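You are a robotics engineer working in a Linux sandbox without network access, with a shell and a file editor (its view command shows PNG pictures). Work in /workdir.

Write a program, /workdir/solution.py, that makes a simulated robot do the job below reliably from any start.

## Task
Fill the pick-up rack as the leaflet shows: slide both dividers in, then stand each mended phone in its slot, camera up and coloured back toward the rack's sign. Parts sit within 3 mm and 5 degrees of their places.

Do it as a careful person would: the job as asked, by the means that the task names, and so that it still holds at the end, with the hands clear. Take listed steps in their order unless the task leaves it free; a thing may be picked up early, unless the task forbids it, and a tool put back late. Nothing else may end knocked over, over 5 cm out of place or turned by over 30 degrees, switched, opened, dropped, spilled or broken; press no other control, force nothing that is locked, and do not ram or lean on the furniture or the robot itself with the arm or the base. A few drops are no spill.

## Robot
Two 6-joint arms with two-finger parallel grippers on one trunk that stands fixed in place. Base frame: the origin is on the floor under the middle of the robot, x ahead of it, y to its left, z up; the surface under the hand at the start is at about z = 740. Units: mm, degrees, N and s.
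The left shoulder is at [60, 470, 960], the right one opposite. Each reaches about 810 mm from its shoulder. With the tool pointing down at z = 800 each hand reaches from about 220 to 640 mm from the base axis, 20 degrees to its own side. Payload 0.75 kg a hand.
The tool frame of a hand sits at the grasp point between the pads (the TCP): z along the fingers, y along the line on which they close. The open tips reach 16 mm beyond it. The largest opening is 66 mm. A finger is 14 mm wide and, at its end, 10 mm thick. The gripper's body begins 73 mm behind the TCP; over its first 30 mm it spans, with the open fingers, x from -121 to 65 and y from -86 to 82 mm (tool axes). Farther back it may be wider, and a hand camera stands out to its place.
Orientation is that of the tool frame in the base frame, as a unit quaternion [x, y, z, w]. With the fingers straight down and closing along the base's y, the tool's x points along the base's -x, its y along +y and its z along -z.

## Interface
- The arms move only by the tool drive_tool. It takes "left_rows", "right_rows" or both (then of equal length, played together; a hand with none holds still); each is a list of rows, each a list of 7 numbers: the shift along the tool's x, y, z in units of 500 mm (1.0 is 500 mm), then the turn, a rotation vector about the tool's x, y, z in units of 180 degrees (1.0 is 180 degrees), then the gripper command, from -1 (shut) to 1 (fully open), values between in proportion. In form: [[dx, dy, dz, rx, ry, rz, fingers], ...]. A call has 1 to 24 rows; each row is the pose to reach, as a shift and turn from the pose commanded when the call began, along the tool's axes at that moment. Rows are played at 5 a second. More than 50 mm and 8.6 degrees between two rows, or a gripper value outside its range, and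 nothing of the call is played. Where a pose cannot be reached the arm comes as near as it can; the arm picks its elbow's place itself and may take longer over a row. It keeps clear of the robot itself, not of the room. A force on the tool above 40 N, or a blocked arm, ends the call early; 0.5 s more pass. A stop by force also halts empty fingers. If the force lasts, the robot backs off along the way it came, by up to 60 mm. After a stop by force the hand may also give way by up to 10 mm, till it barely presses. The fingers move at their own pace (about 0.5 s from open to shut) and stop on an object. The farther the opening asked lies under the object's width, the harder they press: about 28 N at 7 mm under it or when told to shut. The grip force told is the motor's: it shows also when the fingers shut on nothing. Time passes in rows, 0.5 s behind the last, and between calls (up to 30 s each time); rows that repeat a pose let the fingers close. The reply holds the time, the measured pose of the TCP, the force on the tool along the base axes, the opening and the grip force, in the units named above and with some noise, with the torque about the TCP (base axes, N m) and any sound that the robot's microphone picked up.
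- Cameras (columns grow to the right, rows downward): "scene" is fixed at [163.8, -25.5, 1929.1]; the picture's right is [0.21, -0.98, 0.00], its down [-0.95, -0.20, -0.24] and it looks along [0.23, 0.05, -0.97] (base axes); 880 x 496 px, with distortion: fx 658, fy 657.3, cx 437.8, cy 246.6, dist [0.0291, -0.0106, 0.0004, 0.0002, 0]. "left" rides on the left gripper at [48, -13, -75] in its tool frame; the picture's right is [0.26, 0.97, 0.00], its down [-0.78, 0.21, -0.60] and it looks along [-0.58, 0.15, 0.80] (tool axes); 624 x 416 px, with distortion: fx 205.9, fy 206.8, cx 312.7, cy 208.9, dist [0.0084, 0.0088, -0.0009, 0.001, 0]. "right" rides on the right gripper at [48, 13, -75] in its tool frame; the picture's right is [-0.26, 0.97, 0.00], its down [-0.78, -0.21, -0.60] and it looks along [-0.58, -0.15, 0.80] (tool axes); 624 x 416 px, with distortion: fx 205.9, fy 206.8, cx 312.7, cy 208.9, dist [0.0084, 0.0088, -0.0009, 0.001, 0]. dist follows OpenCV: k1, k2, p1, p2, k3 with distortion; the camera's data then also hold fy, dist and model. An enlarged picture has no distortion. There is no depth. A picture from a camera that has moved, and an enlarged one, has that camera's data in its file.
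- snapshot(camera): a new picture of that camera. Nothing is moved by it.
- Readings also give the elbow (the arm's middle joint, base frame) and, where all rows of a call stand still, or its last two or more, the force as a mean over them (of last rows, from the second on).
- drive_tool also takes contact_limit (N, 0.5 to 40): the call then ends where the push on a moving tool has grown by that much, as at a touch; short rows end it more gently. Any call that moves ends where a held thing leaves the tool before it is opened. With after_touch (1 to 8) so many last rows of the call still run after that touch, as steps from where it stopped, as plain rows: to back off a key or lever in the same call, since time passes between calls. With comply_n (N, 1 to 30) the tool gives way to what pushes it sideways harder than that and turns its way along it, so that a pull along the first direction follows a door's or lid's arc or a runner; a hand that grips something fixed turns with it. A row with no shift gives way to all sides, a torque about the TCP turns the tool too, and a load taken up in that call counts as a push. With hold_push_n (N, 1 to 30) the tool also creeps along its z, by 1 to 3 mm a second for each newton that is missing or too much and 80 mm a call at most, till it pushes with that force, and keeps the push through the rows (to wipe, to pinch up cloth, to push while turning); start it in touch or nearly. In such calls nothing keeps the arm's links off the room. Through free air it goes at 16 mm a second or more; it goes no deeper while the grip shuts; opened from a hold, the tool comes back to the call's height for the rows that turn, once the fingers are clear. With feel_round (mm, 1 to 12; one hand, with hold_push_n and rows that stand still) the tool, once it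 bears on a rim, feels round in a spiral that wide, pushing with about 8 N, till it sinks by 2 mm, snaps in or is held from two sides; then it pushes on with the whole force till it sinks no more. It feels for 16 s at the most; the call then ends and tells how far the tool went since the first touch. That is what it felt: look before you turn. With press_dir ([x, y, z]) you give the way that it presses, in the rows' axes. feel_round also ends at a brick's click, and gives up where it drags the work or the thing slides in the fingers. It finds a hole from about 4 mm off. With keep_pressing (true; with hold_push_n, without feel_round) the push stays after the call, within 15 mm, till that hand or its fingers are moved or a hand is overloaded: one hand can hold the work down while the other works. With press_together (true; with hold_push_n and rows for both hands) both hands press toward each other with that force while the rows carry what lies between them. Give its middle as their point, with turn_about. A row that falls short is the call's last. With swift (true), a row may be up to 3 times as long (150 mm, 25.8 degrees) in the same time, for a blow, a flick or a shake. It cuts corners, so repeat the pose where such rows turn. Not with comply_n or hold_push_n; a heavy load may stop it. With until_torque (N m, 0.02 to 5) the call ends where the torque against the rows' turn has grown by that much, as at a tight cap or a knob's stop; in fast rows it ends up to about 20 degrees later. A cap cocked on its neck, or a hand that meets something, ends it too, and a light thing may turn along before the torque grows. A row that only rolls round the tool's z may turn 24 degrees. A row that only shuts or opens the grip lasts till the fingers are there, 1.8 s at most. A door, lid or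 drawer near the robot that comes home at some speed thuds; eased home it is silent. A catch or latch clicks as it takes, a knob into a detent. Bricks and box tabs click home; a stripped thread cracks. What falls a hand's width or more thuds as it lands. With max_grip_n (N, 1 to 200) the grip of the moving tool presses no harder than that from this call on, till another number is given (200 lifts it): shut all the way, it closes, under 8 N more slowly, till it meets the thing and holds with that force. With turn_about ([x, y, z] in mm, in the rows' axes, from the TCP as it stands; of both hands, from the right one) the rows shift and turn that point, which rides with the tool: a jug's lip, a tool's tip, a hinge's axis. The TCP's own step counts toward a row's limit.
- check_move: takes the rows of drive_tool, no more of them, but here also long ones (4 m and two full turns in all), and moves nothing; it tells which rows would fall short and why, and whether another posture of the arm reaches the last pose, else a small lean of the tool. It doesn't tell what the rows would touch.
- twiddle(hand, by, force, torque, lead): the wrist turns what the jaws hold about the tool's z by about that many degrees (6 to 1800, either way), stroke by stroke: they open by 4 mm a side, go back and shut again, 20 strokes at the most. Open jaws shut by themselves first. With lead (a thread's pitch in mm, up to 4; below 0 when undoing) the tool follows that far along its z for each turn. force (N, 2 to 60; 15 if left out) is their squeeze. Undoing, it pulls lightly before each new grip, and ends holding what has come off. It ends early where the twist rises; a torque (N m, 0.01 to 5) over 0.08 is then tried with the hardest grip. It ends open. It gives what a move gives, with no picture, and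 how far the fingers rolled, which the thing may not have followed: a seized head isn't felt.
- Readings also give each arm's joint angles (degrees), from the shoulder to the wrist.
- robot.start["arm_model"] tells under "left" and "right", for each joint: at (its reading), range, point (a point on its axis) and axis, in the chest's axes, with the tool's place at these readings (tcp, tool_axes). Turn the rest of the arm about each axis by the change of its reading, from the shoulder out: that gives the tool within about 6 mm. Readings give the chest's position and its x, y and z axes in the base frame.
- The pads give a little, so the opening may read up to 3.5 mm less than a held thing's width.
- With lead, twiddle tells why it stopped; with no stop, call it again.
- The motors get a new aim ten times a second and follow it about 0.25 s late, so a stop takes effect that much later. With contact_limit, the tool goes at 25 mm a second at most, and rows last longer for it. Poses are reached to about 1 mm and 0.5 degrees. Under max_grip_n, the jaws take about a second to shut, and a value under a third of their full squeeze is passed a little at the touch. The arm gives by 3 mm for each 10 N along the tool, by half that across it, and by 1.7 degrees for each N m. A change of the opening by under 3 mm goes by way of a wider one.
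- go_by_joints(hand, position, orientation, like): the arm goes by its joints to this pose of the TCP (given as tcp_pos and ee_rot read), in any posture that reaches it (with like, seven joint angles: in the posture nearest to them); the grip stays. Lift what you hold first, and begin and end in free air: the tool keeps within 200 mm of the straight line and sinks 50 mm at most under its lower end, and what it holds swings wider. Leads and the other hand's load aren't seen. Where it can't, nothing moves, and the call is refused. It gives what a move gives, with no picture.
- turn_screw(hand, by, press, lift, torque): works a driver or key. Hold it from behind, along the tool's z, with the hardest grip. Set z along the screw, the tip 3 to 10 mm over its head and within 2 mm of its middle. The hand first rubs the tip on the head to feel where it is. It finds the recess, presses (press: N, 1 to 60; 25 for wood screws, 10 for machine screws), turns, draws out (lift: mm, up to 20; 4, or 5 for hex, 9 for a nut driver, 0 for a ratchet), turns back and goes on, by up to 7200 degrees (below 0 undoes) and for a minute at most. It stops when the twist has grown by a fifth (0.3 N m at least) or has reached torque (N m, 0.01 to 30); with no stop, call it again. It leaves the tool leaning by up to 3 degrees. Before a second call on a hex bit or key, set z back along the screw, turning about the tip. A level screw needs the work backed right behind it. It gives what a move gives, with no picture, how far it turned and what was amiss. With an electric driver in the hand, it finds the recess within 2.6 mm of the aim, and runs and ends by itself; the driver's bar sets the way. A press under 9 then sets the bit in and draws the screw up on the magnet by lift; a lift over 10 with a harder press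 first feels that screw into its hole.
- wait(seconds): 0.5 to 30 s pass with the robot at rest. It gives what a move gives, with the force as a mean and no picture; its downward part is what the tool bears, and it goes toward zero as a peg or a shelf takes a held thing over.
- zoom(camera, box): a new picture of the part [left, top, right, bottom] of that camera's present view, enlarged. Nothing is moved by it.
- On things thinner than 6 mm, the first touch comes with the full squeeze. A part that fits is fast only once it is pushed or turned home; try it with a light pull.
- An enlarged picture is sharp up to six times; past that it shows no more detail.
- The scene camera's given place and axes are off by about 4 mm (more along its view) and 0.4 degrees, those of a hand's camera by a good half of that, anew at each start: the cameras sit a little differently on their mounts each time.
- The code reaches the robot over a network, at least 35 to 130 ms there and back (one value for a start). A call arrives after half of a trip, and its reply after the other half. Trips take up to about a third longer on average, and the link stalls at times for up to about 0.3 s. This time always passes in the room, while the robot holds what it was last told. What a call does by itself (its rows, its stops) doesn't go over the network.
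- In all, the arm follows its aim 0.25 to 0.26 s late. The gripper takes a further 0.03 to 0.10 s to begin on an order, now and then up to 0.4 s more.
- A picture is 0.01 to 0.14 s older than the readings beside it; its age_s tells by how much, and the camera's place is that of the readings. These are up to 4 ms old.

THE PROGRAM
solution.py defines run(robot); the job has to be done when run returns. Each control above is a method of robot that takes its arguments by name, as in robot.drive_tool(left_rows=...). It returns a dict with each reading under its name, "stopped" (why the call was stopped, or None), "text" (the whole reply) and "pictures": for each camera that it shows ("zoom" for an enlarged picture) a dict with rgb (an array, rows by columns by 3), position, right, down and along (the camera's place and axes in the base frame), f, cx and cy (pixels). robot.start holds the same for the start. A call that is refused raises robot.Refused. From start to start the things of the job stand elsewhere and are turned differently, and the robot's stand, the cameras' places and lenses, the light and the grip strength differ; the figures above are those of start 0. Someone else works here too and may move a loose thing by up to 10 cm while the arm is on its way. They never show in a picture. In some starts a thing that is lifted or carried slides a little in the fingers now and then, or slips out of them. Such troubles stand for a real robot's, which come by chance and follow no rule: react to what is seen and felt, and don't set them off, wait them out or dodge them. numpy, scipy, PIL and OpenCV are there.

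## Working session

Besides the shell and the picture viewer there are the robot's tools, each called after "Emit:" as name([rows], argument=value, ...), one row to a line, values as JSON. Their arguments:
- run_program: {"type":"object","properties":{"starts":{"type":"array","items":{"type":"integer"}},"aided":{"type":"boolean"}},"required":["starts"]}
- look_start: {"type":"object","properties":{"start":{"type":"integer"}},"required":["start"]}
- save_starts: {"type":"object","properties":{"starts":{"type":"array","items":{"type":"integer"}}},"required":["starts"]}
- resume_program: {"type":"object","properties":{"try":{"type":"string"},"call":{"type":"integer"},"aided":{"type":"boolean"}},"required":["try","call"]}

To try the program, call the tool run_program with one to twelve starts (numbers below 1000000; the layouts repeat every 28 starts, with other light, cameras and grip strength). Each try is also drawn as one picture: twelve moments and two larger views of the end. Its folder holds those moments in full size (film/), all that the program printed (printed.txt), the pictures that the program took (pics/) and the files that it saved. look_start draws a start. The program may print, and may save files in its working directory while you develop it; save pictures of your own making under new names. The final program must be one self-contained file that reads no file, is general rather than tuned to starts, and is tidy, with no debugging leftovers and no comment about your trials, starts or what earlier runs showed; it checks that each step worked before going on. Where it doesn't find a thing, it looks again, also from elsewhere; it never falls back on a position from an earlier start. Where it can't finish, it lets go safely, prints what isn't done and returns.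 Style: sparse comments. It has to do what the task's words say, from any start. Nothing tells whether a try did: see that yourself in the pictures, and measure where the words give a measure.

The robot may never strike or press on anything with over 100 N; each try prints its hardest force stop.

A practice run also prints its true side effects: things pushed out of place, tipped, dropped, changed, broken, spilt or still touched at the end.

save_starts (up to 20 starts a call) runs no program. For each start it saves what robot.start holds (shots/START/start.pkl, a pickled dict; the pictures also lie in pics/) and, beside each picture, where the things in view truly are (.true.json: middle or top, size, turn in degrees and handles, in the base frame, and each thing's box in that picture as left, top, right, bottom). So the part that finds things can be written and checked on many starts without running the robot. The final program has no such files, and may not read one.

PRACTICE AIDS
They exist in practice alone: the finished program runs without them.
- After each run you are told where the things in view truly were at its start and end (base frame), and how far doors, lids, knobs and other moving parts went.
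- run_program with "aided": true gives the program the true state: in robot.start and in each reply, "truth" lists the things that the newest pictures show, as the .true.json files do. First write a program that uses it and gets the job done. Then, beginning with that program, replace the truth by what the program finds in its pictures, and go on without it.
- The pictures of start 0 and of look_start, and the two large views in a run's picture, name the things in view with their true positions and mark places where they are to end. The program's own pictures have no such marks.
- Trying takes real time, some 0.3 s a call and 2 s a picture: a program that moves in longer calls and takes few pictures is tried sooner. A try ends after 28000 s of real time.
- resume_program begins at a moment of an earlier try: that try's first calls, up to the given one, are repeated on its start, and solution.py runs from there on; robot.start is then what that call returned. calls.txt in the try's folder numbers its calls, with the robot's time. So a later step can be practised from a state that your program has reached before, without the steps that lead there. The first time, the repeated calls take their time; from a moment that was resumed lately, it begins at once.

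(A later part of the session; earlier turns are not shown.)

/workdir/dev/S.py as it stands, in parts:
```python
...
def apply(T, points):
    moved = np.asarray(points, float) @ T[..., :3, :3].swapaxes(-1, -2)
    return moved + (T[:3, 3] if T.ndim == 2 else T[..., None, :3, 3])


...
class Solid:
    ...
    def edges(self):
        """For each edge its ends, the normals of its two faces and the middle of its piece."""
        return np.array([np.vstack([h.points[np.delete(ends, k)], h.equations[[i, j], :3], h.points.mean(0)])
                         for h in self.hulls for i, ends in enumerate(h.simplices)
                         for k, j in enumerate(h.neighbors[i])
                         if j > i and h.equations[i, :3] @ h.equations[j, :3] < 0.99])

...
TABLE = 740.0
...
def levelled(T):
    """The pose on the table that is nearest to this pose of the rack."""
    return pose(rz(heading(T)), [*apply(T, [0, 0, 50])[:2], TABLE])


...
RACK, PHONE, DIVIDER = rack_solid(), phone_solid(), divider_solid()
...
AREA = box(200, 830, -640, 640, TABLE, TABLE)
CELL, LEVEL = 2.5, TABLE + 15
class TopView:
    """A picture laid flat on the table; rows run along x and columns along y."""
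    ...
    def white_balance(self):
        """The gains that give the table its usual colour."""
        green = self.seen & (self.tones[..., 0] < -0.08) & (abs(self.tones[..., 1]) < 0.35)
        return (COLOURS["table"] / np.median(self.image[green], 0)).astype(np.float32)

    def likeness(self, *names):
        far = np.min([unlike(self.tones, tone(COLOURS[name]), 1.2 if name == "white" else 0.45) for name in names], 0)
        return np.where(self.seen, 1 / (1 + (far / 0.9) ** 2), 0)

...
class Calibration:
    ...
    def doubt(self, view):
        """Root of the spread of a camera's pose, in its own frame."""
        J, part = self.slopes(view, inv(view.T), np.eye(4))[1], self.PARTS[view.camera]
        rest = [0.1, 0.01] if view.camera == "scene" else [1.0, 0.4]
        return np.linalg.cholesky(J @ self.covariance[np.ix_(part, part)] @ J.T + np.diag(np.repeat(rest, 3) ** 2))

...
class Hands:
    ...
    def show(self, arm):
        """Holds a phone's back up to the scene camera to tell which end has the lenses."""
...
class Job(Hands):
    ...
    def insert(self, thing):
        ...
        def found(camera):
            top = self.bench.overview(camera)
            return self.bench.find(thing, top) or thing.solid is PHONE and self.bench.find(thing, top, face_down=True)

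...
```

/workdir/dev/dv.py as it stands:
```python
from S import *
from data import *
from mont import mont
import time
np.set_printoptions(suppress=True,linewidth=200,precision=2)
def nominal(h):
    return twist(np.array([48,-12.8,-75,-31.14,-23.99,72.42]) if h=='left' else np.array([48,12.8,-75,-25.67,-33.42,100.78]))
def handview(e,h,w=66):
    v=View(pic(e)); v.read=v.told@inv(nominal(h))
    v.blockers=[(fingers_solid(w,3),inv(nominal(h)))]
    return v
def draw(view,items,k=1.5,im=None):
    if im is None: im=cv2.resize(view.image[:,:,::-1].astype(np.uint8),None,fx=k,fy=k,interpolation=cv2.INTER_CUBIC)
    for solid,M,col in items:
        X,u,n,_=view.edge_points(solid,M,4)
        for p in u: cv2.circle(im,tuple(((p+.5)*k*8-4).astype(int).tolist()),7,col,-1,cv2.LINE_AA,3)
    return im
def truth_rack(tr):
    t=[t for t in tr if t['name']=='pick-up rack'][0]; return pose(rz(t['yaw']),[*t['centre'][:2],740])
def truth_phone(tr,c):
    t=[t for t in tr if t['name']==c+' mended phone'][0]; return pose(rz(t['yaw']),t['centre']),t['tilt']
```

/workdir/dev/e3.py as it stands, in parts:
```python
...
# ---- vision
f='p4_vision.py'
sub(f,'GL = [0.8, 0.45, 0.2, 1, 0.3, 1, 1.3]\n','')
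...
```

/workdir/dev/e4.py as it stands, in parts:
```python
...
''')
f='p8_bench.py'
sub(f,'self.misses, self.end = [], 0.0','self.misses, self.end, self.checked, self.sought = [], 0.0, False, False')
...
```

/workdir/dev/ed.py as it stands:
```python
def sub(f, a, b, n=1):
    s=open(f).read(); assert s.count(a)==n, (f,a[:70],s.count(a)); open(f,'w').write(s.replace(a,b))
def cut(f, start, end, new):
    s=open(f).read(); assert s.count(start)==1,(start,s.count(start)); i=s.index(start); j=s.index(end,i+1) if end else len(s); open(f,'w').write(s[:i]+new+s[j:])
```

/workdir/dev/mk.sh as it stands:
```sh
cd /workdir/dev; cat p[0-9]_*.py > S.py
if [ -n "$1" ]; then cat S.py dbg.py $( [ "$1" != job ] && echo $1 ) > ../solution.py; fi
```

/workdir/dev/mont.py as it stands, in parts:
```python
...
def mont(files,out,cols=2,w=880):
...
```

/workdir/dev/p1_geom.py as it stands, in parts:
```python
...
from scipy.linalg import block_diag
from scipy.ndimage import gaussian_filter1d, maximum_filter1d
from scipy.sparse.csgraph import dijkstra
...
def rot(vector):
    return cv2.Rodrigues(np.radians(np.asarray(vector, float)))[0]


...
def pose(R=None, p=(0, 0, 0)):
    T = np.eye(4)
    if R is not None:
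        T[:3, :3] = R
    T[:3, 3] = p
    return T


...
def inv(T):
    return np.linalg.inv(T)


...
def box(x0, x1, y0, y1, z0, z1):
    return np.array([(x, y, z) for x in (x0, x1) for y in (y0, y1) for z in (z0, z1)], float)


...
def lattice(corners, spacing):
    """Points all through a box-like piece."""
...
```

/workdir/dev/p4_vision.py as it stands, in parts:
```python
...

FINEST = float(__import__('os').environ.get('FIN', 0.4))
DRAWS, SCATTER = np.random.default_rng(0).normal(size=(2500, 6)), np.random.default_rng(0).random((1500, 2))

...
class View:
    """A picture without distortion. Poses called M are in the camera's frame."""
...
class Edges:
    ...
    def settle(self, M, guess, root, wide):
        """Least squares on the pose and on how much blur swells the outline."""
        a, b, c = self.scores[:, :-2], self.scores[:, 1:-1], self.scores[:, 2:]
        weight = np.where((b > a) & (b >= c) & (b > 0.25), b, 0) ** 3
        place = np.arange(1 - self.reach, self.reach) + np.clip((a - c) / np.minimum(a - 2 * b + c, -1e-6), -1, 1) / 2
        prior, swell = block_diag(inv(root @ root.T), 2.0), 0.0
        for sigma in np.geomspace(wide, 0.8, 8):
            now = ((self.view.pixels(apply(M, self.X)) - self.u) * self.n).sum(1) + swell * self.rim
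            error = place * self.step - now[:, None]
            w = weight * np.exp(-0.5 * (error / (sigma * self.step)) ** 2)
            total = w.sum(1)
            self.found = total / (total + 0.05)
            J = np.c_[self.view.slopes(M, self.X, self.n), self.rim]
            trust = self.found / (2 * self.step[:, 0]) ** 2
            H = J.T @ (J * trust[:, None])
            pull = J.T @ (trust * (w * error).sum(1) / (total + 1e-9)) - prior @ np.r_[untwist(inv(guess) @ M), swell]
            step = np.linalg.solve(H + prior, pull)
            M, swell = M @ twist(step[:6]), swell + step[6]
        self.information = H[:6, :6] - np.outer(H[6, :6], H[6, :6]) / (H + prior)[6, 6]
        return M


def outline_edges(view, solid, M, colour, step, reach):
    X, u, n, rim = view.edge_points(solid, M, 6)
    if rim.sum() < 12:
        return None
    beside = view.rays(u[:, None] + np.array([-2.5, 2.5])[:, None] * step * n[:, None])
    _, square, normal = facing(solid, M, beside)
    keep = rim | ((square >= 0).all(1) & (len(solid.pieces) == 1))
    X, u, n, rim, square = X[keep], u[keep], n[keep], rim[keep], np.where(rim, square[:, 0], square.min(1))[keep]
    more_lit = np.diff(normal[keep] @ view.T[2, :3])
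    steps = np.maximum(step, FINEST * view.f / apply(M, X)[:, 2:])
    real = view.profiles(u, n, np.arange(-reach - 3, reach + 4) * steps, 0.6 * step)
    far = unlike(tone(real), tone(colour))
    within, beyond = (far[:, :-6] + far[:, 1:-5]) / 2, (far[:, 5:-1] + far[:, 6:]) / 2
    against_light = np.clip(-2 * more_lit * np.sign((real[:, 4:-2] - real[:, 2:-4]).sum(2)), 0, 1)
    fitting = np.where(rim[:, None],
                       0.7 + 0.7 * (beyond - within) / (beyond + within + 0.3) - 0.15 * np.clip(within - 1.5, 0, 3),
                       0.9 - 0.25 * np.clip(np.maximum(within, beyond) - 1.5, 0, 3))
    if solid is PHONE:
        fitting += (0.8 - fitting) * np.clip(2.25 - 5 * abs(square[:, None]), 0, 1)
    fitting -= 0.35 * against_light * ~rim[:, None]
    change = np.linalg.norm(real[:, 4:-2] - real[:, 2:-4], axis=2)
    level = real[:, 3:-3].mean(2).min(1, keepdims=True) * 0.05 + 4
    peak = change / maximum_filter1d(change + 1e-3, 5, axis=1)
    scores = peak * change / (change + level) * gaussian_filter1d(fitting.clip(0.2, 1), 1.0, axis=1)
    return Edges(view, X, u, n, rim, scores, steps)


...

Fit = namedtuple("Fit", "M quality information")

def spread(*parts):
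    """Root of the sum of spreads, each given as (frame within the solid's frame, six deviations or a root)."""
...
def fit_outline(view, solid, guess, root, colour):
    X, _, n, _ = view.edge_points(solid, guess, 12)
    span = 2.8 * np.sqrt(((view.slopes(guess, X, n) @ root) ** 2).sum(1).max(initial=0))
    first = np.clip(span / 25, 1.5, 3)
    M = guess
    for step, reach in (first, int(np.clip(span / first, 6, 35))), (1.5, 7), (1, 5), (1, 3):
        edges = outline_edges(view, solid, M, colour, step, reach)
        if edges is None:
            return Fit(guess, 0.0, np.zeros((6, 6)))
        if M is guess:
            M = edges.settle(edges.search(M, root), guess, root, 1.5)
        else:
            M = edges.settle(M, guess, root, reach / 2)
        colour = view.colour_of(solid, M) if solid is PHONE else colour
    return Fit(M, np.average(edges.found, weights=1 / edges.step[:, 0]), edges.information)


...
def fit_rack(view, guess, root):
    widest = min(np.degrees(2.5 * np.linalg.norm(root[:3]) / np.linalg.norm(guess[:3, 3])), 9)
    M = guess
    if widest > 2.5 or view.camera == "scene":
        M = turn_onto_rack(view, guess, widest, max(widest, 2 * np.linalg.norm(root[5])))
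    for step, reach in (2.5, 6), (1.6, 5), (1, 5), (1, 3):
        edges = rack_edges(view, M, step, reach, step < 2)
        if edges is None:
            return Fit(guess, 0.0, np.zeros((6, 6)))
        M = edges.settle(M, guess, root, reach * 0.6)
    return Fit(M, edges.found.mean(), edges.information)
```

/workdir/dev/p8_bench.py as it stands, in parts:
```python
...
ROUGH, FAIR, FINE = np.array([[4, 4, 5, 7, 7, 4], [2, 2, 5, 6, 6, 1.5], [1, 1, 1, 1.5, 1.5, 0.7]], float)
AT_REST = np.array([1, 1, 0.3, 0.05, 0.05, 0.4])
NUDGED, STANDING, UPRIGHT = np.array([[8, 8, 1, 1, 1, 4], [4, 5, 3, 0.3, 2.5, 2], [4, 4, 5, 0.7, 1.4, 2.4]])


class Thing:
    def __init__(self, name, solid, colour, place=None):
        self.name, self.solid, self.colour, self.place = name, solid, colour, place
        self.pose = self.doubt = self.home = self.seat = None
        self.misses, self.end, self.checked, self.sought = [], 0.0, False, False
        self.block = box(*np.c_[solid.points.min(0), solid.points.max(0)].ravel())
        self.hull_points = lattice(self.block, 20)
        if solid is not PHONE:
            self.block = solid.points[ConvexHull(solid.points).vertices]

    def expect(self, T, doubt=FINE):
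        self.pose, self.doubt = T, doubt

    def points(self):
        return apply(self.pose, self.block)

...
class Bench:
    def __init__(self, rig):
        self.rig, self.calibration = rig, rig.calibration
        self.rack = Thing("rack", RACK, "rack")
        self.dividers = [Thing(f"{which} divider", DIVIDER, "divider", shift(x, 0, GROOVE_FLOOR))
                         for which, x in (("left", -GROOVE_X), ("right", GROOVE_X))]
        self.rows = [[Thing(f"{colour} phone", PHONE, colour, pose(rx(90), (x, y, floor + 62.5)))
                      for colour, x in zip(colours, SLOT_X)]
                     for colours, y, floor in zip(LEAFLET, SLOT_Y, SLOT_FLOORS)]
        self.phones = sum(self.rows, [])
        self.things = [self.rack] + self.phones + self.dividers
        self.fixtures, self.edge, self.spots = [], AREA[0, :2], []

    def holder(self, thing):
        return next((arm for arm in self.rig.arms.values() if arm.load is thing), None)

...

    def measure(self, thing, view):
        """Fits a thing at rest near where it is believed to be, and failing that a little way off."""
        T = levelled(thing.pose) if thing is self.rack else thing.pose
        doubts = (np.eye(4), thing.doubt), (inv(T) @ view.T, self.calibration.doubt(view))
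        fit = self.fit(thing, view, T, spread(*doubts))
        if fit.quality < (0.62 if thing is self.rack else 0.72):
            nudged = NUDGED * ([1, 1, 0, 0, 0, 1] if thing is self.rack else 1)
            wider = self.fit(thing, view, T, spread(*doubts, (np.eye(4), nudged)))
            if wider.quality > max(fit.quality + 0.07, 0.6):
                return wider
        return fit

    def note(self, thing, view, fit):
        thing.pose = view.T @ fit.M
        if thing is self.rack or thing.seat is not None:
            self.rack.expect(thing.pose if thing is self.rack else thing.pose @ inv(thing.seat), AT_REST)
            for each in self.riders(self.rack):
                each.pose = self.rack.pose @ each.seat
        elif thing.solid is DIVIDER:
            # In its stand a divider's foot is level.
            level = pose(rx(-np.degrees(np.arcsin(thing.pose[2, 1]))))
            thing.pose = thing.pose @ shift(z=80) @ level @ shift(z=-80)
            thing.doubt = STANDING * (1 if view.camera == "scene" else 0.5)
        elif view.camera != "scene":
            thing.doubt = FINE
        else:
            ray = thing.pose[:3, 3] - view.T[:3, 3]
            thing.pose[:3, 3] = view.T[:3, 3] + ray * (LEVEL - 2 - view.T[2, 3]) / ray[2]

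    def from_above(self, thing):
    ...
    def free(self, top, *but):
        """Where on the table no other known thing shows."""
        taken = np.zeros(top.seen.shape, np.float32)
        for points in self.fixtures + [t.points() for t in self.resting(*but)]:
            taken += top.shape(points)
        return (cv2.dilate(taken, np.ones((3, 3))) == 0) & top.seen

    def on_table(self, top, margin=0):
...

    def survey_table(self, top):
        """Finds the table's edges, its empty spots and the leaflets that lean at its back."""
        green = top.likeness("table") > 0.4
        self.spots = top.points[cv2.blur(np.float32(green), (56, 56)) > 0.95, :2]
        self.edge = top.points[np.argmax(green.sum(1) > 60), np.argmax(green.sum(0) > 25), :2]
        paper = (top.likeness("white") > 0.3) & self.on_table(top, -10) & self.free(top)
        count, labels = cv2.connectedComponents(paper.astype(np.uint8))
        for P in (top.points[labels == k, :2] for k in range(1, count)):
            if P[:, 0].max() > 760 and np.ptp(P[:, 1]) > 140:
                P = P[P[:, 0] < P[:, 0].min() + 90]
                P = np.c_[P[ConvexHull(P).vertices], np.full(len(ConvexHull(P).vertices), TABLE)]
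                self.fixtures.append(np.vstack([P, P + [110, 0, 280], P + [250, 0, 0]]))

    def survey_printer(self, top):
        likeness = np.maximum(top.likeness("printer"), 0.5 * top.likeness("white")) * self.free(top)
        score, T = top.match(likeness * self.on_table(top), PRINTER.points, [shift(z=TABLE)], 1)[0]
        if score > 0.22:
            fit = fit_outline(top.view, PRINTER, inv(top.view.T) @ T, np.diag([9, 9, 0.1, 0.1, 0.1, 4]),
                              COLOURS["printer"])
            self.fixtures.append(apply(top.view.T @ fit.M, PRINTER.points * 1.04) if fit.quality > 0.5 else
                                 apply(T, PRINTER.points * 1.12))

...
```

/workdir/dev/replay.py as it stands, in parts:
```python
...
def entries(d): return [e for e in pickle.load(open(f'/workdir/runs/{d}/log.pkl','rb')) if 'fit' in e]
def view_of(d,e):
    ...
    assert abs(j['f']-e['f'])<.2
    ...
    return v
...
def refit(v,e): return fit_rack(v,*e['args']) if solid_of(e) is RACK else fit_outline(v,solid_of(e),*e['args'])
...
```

```bash
cd /workdir/dev; python3 - <<'E'
from ed import *
f='p4_vision.py'
sub(f,"FINEST = float(__import__('os').environ.get('FIN', 0.4))\n","")
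sub(f,"steps = np.maximum(step, FINEST * view.f / apply(M, X)[:, 2:])","steps = np.maximum(step, 0.4 * view.f / apply(M, X)[:, 2:])")
sub(f,'''Fit = namedtuple("Fit", "M quality information")''','''Fit = namedtuple("Fit", "M quality information points", defaults=[0.0, np.zeros((6, 6)), 0])''')
sub(f,"return Fit(guess, 0.0, np.zeros((6, 6)))","return Fit(guess)",2)
sub(f,"    return Fit(M, np.average(edges.found, weights=1 / edges.step[:, 0]), edges.information)","    return edges.result(M)")
sub(f,"    return Fit(M, edges.found.mean(), edges.information)","    return edges.result(M)")
sub(f,'''        self.information = H[:6, :6] - np.outer(H[6, :6], H[6, :6]) / (H + prior)[6, 6]
        return M
''','''        self.information = H[:6, :6] - np.outer(H[6, :6], H[6, :6]) / (H + prior)[6, 6]
        return M

    def result(self, M):
        weights = 1 / self.step[:, 0]
        return Fit(M, np.average(self.found, weights=weights), self.information, weights.sum())
''')
E
sh mk.sh; cat > t69.py <<'E'
from replay import *
import multiprocessing as mp
cases=pickle.load(open('c67.pkl','rb'))
def one(e):
    v=view_of(e['d'],e); f=refit(v,e); return f.points,f.quality
cases=[e for e in cases if e['cat'] in('false','phone seat','phone pick','phone insert')]
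R=np.array(mp.Pool(2).map(one,cases,8))
for cat in sorted({e['cat'] for e in cases}):
    r=R[[i for i,e in enumerate(cases) if e['cat']==cat]]
    print(cat,np.percentile(r[:,0],[0,2,5,25,50,100]))
    if cat=='false': print(r[r[:,1]>0.45].T)
for e in entries('018_start2'):
    if e['n'] in (212,216,232): e['d']='018_start2'; print(e['n'],one(e))
E
python3 t69.py
```

```text
false [ 47.05  47.59  49.09 110.   128.44 234.69]
[[122.96 112.58  87.79  86.92 217.62 135.15 146.33 221.2  218.23 102.94  50.34 188.69]
 [  0.89   0.51   0.5    0.77   0.49   0.59   0.55   0.6    0.51   0.5    0.74   0.51]]
phone insert [ 42.88  48.64  50.21  54.04  70.69 140.71]
phone pick [ 82.3   91.51 101.67 110.11 114.45 139.  ]
phone seat [  0.    38.85  43.    51.3   55.87 104.01]
212 (np.float64(122.46576117257644), np.float64(0.7299631617663815))
216 (np.float64(50.338970149445565), np.float64(0.7391381945266906))
232 (np.float64(94.08439152590742), np.float64(0.579098048976527))
```

```bash
cd /workdir/dev; cat > t70.py <<'E'
from replay import *
import sys
ims=[]
for d in sys.argv[1:]:
    P=[(f[:-5],json.load(open(f))) for f in sorted(glob.glob(f"/workdir/runs/{d}/pics/*_zoom.json"))]
    P=[p for p in P if p[1]['position'][2]>1500 and p[1]['f']<1000]
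    f,j=P[2]; j['rgb']=cv2.imread(f+'.png')[:,:,::-1]
    g=TopView(View(j)).white_balance(); top=TopView(View(j,g)); t=top.tones
    bare=top.seen&(t[...,0]<-0.1)&(abs(t[...,1])<0.3)
    mat=(np.hypot(t[...,0],t[...,1])<0.13)&(t[...,2]<5.15)
    cl=cv2.morphologyEx(np.uint8(~bare&~mat&top.seen),cv2.MORPH_OPEN,np.ones((4,4)))
    h=np.where(bare,0,np.where(cl,22,11))
    ims+=[top.image[::-1,::-1,::-1].clip(0,255).astype(np.uint8),np.dstack([h*11]*3).astype(np.uint8)[::-1,::-1]]
mont(ims,'/workdir/pics/m.png',2,700)
E
python3 t70.py 018_start0 018_start10 018_start12
```

```text
(no output)
```

View /workdir/pics/m.png

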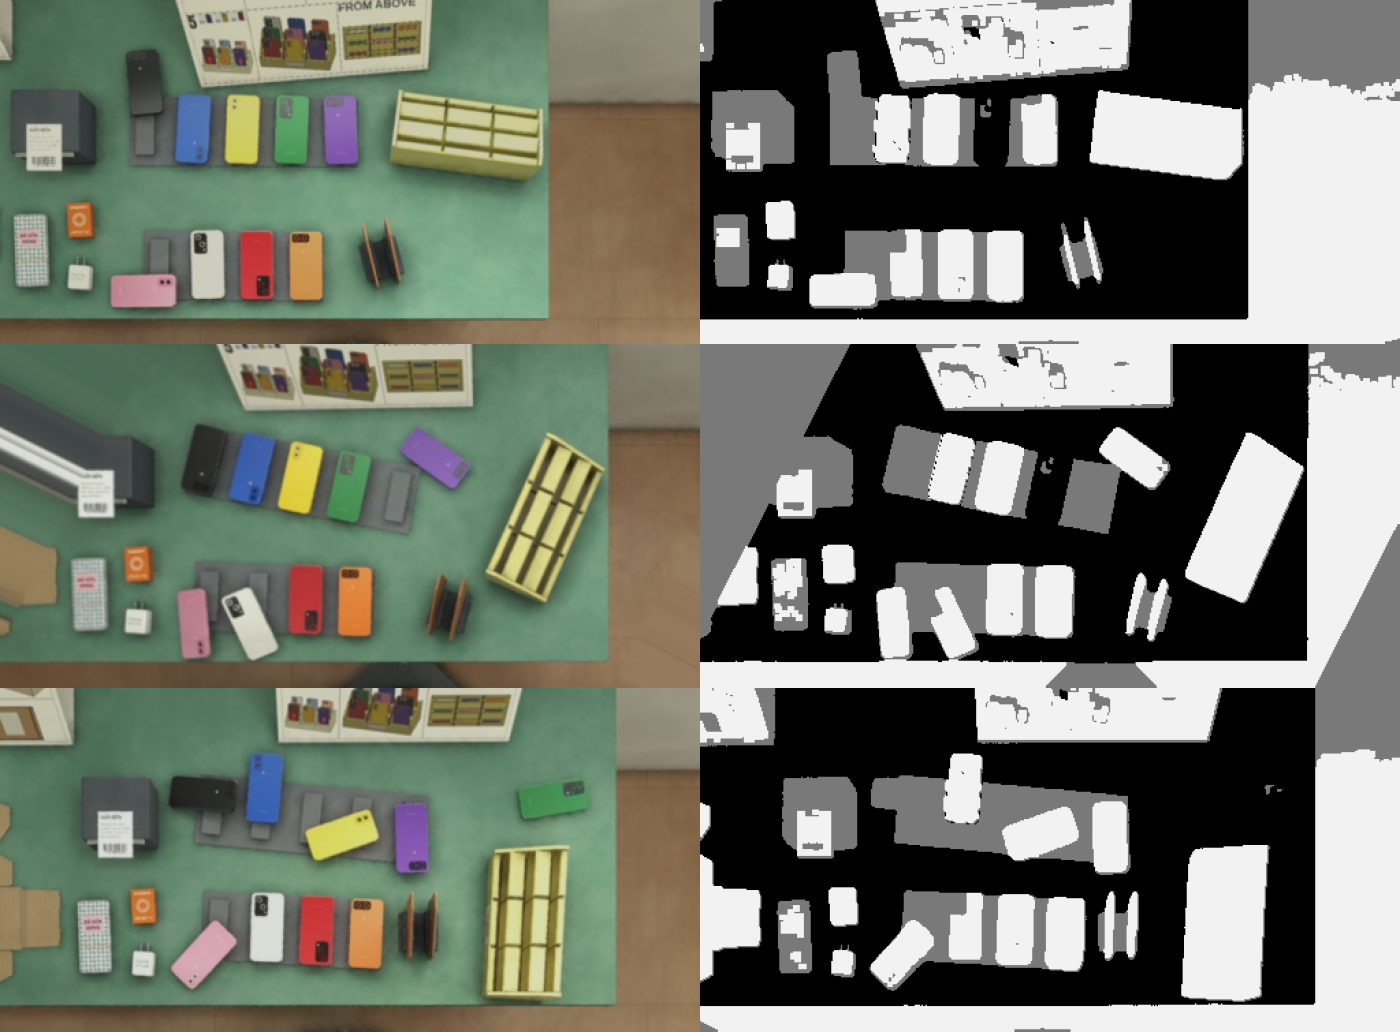

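```bash
cd /workdir/dev; python3 - <<'E'
from ed import *
f='p8_bench.py'
sub(f,'''AT_REST = np.array([1, 1, 0.3, 0.05, 0.05, 0.4])
''','''AT_REST, FLAT = np.array([[1, 1, 0.3, 0.05, 0.05, 0.4], [2, 2, 2, 0.4, 0.4, 1.5]])
MAT, CLUTTER = TABLE + 11, TABLE + 21
''')
sub(f,"self.fixtures, self.edge, self.spots = [], AREA[0, :2], []","self.fixtures, self.edge, self.ground = [], AREA[0, :2], None")
cut(f,'    def survey_table(self, top):','    def survey_printer','''    def survey_ground(self, top):
        """How high things may stand on the table, judged by colour: not at all on green, and little on dark grey."""
        a, b, light = np.moveaxis(top.tones, -1, 0)
        bare = top.seen & (a < -0.1) & (abs(b) < 0.3) | ~self.on_table(top)
        other = top.seen & ~bare & ((np.hypot(a, b) > 0.13) | (light > 5.15))
        other = cv2.morphologyEx(np.uint8(other), cv2.MORPH_OPEN, np.ones((4, 4)))
        self.ground = np.where(bare, TABLE, np.where(other, CLUTTER, MAT))

    def ground_under(self, points, reach=0):
        ground = maximum_filter(self.ground, 2 * round(reach / CELL) + 1)
        cells = np.clip(np.rint((points[..., :2] - AREA[0, :2]) / CELL).astype(int), 0, np.array(ground.shape) - 1)
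        return ground[cells[..., 0], cells[..., 1]]

    def survey_table(self, top):
        """Finds the table's edges and the leaflets that lean at its back."""
        green = top.likeness("table") > 0.4
        self.edge = top.points[np.argmax(green.sum(1) > 60), np.argmax(green.sum(0) > 25), :2]
        self.survey_ground(top)
        paper = (top.likeness("white") > 0.3) & self.on_table(top, -10) & self.free(top)
        count, labels = cv2.connectedComponents(paper.astype(np.uint8))
        for P in (top.points[labels == k, :2] for k in range(1, count)):
            if P[:, 0].max() > 760 and np.ptp(P[:, 1]) > 140:
                P = P[P[:, 0] < P[:, 0].min() + 90]
                P = np.c_[P[ConvexHull(P).vertices], np.full(len(ConvexHull(P).vertices), TABLE)]
                self.fixtures.append(np.vstack([P, P + [110, 0, 280], P + [250, 0, 0]]))

''')
sub(f,'''            ray = thing.pose[:3, 3] - view.T[:3, 3]
            thing.pose[:3, 3] = view.T[:3, 3] + ray * (LEVEL - 2 - view.T[2, 3]) / ray[2]
''','''            # From afar a phone's height and tilt hardly show. With bare table all round it, it lies flat.
            flat = (self.ground_under(apply(thing.pose, AROUND)) == TABLE).mean() > 0.95
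            ray = thing.pose[:3, 3] - view.T[:3, 3]
            thing.pose[:3, 3] = view.T[:3, 3] + ray * ((TABLE + 4 if flat else LEVEL - 2) - view.T[2, 3]) / ray[2]
            if flat:
                thing.expect(laid_flat(thing.pose), FLAT)
''')
sub(f,'''

class Thing:''','''AROUND = np.vstack([lattice(box(*sides, 0, 0), 4) for sides in (
    (-37, 37, -70, -70), (-37, 37, 70, 70), (-37, -37, -70, 70), (37, 37, -70, 70))])


def laid_flat(T):
    return pose(rot(np.degrees(np.cross(T[:3, 2], [0, 0, np.sign(T[2, 2])]))) @ T[:3, :3], T[:3, 3])


class Thing:''')
cut(f,'    def measure(self, thing, view):','    def note(','''    def measure(self, thing, view):
        """Fits a thing at rest near where it is believed to be, and failing that a little way off or lying level."""
        T = levelled(thing.pose) if thing is self.rack else thing.pose
        doubts = (np.eye(4), thing.doubt), (inv(T) @ view.T, self.calibration.doubt(view))
        fit = self.fit(thing, view, T, spread(*doubts))
        guesses = [(T, spread(*doubts, (np.eye(4), NUDGED * ([1, 1, 0, 0, 0, 1] if thing is self.rack else 1))))]
        if thing.solid is PHONE and thing.seat is None and not self.holder(thing):
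            guesses.insert(0, (laid_flat(T), spread((np.eye(4), [3, 3, 4, 0.5, 0.5, 2]), doubts[1])))
        for guess in guesses:
            if fit.quality < (0.62 if thing is self.rack else 0.76):
                other = self.fit(thing, view, *guess)
                fit = other if other.quality > max(fit.quality + 0.07, 0.6) else fit
        return fit

''')
sub('p1_geom.py','from scipy.ndimage import gaussian_filter1d, maximum_filter1d','from scipy.ndimage import gaussian_filter1d, maximum_filter, maximum_filter1d')
E
python3 -c "
import numpy as np
from scipy.spatial.transform import Rotation as R
" ; grep -n "spots" p*.py
```

```text
p9_job.py:180:            P[:, :2, 3] = self.rng.choice([thing.home[:2, 3], *self.bench.spots], len(P))
```

```bash
cd /workdir/dev; ls; wc -l p*.py; cat p1_geom.py p2_things.py
```

```text
S.py
S_old.py
a.txt
an2.py
an2b.py
an3.py
b.txt
ba0.py
ba1.py
c67.pkl
cal1.py
cal2.py
cal4.pkl
cal5.pkl
data.py
dbg.py
dv.py
e1.py
e2.py
e3.py
e4.py
ed.py
fake.py
lagdata.py
lib0.py
mk.sh
mont.py
old
p1_geom.py
p2_things.py
p3_arm.py
p4_vision.py
p5_scene.py
p6_control.py
p7_plan.py
p8_bench.py
p9_job.py
ph5.pkl
r54.pkl
r59.pkl
r67_a.pkl
r67_b.pkl
r67_base.pkl
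rackcases.pkl
replay.py
rp.pkl
rp.py
t1.py
t10.py
t11.py
t12.py
t13.py
t14.py
t15.py
t16.py
t17.py
t18.py
t19.py
t2.py
t20.py
t21.py
t22.py
t23.py
t24.py
t25.py
t26.py
t27.py
t28.py
t29.py
t3.py
t30.py
t31.py
t32.py
t33.py
t34.py
t35.py
t36.py
t37.py
t4.py
t40.pkl
t40.py
t41.pkl
t41.py
t42.py
t5.py
t50.py
t51.py
t52.py
t53.py
t54.py
t55.py
t56.py
t57.py
t58.py
t59.py
t6.py
t60.py
t61.py
t62.py
t63.py
t64.py
t65.py
t66.py
t67.py
t68.py
t69.py
t7.py
t70.py
t8.py
t9.py
top.py
v.sh
views4.pkl
vis0.py
x1.py
x2.py
x3.py
x4.py
x5.py
   153 p1_geom.py
    56 p2_things.py
    76 p3_arm.py
   321 p4_vision.py
    93 p5_scene.py
   282 p6_control.py
   193 p7_plan.py
   267 p8_bench.py
   649 p9_job.py
  2090 total
from collections import namedtuple
from functools import cached_property, lru_cache
from itertools import product
from types import SimpleNamespace

import cv2
import numpy as np
from scipy.fft import irfft2, next_fast_len, rfft2
from scipy.linalg import block_diag
from scipy.ndimage import gaussian_filter1d, maximum_filter, maximum_filter1d
from scipy.sparse.csgraph import dijkstra
from scipy.spatial import ConvexHull
from scipy.spatial.transform import Rotation

# ---------------------------------------------------------------- poses


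def rot(vector):
    return cv2.Rodrigues(np.radians(np.asarray(vector, float)))[0]


def rx(angle):
    return rot([angle, 0, 0])


def ry(angle):
    return rot([0, angle, 0])


def rz(angle):
    return rot([0, 0, angle])


def rotvec(R):
    return np.degrees(Rotation.from_matrix(R[..., :3, :3]).as_rotvec())


def pose(R=None, p=(0, 0, 0)):
    T = np.eye(4)
    if R is not None:
        T[:3, :3] = R
    T[:3, 3] = p
    return T


def shift(x=0.0, y=0.0, z=0.0):
    return pose(None, (x, y, z))


def inv(T):
    return np.linalg.inv(T)


def apply(T, points):
    moved = np.asarray(points, float) @ T[..., :3, :3].swapaxes(-1, -2)
    return moved + (T[:3, 3] if T.ndim == 2 else T[..., None, :3, 3])


def twist(d):
    return pose(rot(d[3:]), d[:3])


def untwist(T):
    return np.concatenate([T[..., :3, 3], rotvec(T)], -1)


def apart(A, B):
    return np.linalg.norm(A[:3, 3] - B[:3, 3]), np.linalg.norm(rotvec(A[:3, :3].T @ B[:3, :3]))


def between(A, B, share):
    turn = rot(share * rotvec(A[:3, :3].T @ B[:3, :3]))
    return pose(A[:3, :3] @ turn, A[:3, 3] + share * (B[:3, 3] - A[:3, 3]))


def heading(T):
    return np.degrees(np.arctan2(T[1, 0], T[0, 0]))


def unit(v):
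    return v / (np.linalg.norm(v, axis=-1, keepdims=True) + 1e-12)


def wrap(angle):
    return (angle + 180) % 360 - 180


# ---------------------------------------------------------------- solids


def box(x0, x1, y0, y1, z0, z1):
    return np.array([(x, y, z) for x in (x0, x1) for y in (y0, y1) for z in (z0, z1)], float)


def prism(outline, x0, x1):
    return np.array([(x, y, z) for x in (x0, x1) for y, z in outline], float)


def lattice(corners, spacing):
    """Points all through a box-like piece."""
    points = corners.reshape(2, 2, 2, 3)
    for axis, step in enumerate(np.broadcast_to(spacing, 3)):
        a, b = np.split(points, 2, axis)
        count = int(np.linalg.norm(b - a, axis=-1).max() / step) + 2
        points = np.concatenate([a + share * (b - a) for share in np.linspace(0, 1, count)], axis)
    return points.reshape(-1, 3)


class Solid:
    """A union of convex pieces, each given by its corners."""

    def __init__(self, corners):
        self.corners = list(corners)
        self.points = np.vstack(corners)
        self.hulls = [ConvexHull(piece) for piece in corners]
        self.pieces = [h.equations[np.unique(h.equations.round(4) + 0.0, axis=0, return_index=True)[1]]
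                       for h in self.hulls]
        self.planes = np.vstack(self.pieces)
        self.first = np.cumsum([0] + [len(p) for p in self.pieces])

    @cached_property
    def edges(self):
        """For each edge its ends, the normals of its two faces and the middle of its piece."""
        return np.array([np.vstack([h.points[np.delete(ends, k)], h.equations[[i, j], :3], h.points.mean(0)])
                         for h in self.hulls for i, ends in enumerate(h.simplices)
                         for k, j in enumerate(h.neighbors[i])
                         if j > i and h.equations[i, :3] @ h.equations[j, :3] < 0.99])

    def cast(self, origin, rays):
        """Distance factor and plane number of the first hit of each ray (inf and -1 for none)."""
        rays = np.ascontiguousarray(rays.T, np.float32)
        best = np.full(rays.shape[1], np.inf, np.float32)
        face = np.full(rays.shape[1], -1)
        for planes, first in zip(self.pieces, self.first):
            height = (planes[:, :3] @ origin + planes[:, 3]).astype(np.float32)
            front = np.flatnonzero(height > 0)
            if not len(front):
                continue
            rate = (-planes[:, :3].T / np.where(abs(height) < 1e-6, -1e-6, height)).T.astype(np.float32) @ rays
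            enter = rate[front].min(0)
            hit = np.flatnonzero((enter > np.maximum(rate[height <= 0].max(0), 1e-9)) & (enter > 1 / best))
            best[hit] = 1 / enter[hit]
            face[hit] = first + front[rate[front][:, hit].argmin(0)]
        return best, face

    def distance(self, points):
        """Signed distance, on the short side outside corners."""
        flat = np.ascontiguousarray(points.reshape(-1, 3).T, np.float32)
        nearest = np.full(flat.shape[1], np.inf, np.float32)
        for planes in self.pieces:
            planes = planes.astype(np.float32)
            np.minimum(nearest, (planes[:, :3] @ flat + planes[:, 3:]).max(0), out=nearest)
        return nearest.reshape(points.shape[:-1])


# ---------------------------------------------------------------- the things

TABLE = 740.0
LEAFLET = (("white", "blue", "orange"), ("green", "pink", "black"), ("red", "yellow", "purple"))
COLOURS = {
    "white": (227, 222, 210), "blue": (66, 108, 198), "orange": (250, 148, 72),
    "green": (72, 150, 90), "pink": (220, 150, 175), "black": (56, 55, 54),
    "red": (202, 55, 61), "yellow": (246, 224, 76), "purple": (118, 74, 168),
    "divider": (128, 84, 52), "finger": (30, 30, 30), "rack": (190, 186, 118), "table": (95, 130, 104),
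    "printer": (64, 71, 72), "screen": (35, 35, 37),
}
SLOT_X, SLOT_Y, GROOVE_X = (-83.4, 0.0, 83.4), (40.0, 0.0, -40.0), 41.7
STEPS, SLOT_FLOORS, GROOVE_FLOOR = (93.0, 82.2, 64.3, 46.3), (44.0, 26.0, 8.0), 8.0


def levelled(T):
    """The pose on the table that is nearest to this pose of the rack."""
    return pose(rz(heading(T)), [*apply(T, [0, 0, 50])[:2], TABLE])


def rack_solid():
    """Origin on the table under its middle; y points from the sign to the back."""
    foot, wide = 3.5, 58.3
    end = [(-wide, foot), (-wide, 50.1), (40.1, 97), (wide, 97), (wide, foot)]
    pieces = [prism(end, -129, -122.7), prism(end, 122.7, 129), box(-128, 128, -57, 57, foot, 8),
              box(-128, 128, -wide + 0.01, -54.9, foot, STEPS[3] - 2.7),
              box(-128, 128, 54.9, wide - 0.01, foot, STEPS[0] - 2.7)]
    for a, b in (-122.7, -44), (-39.4, 39.4), (44, 122.7):
        for (c, d), top in zip(((46.1, wide), (6.1, 33.9), (-33.9, -6.1), (-wide, -46.1)), STEPS):
            pieces.append(np.vstack([box(a, b, c, d, foot, top - 2.7),
                                     box(a + 1.25, b - 1.25, c + 2.25, d - 2.25, top - 1, top)]))
    return Solid(pieces)


def phone_solid(wide=29.4, long=62.5, thick=3.5, radius=8.8):
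    """Origin in its middle; y points to the camera end, z out of the coloured back."""
    arc = np.radians(np.linspace(0, 90, 5))
    return Solid([np.array([(sx * (wide + radius * (np.cos(a) - 1)), sy * (long + radius * (np.sin(a) - 1)), z)
                            for a in arc for sx in (-1, 1) for sy in (-1, 1) for z in (-thick, thick)])])


def divider_solid(low=56.6, knee=24.0, long=52.5, high=104.0):
    """Origin in the middle of its foot; y points to the high end."""
    outline = [(-long, 0), (-long, low), (knee, high), (long - 6, high), (long, high - 6), (long, 0)]
    return Solid([prism(outline, -1.5, 1.5)])


def fingers_solid(opening, grow=0.0, tip=(-1.5, 8.45, 0, 2, 16.2), root=(-22.3, 20.9, 5.45, 27.9, -45)):
    levels = [tip[:4] + (tip[4] + grow,), root, root[:4] + (-70,)]
    return Solid([np.array([(x, side * (opening / 2 + y), z) for x0, x1, y0, y1, z in levels
                            for x in (x0 - grow, x1 + grow) for y in (y0 - grow, y1 + grow)]) for side in (-1, 1)])


RACK, PHONE, DIVIDER = rack_solid(), phone_solid(), divider_solid()
```

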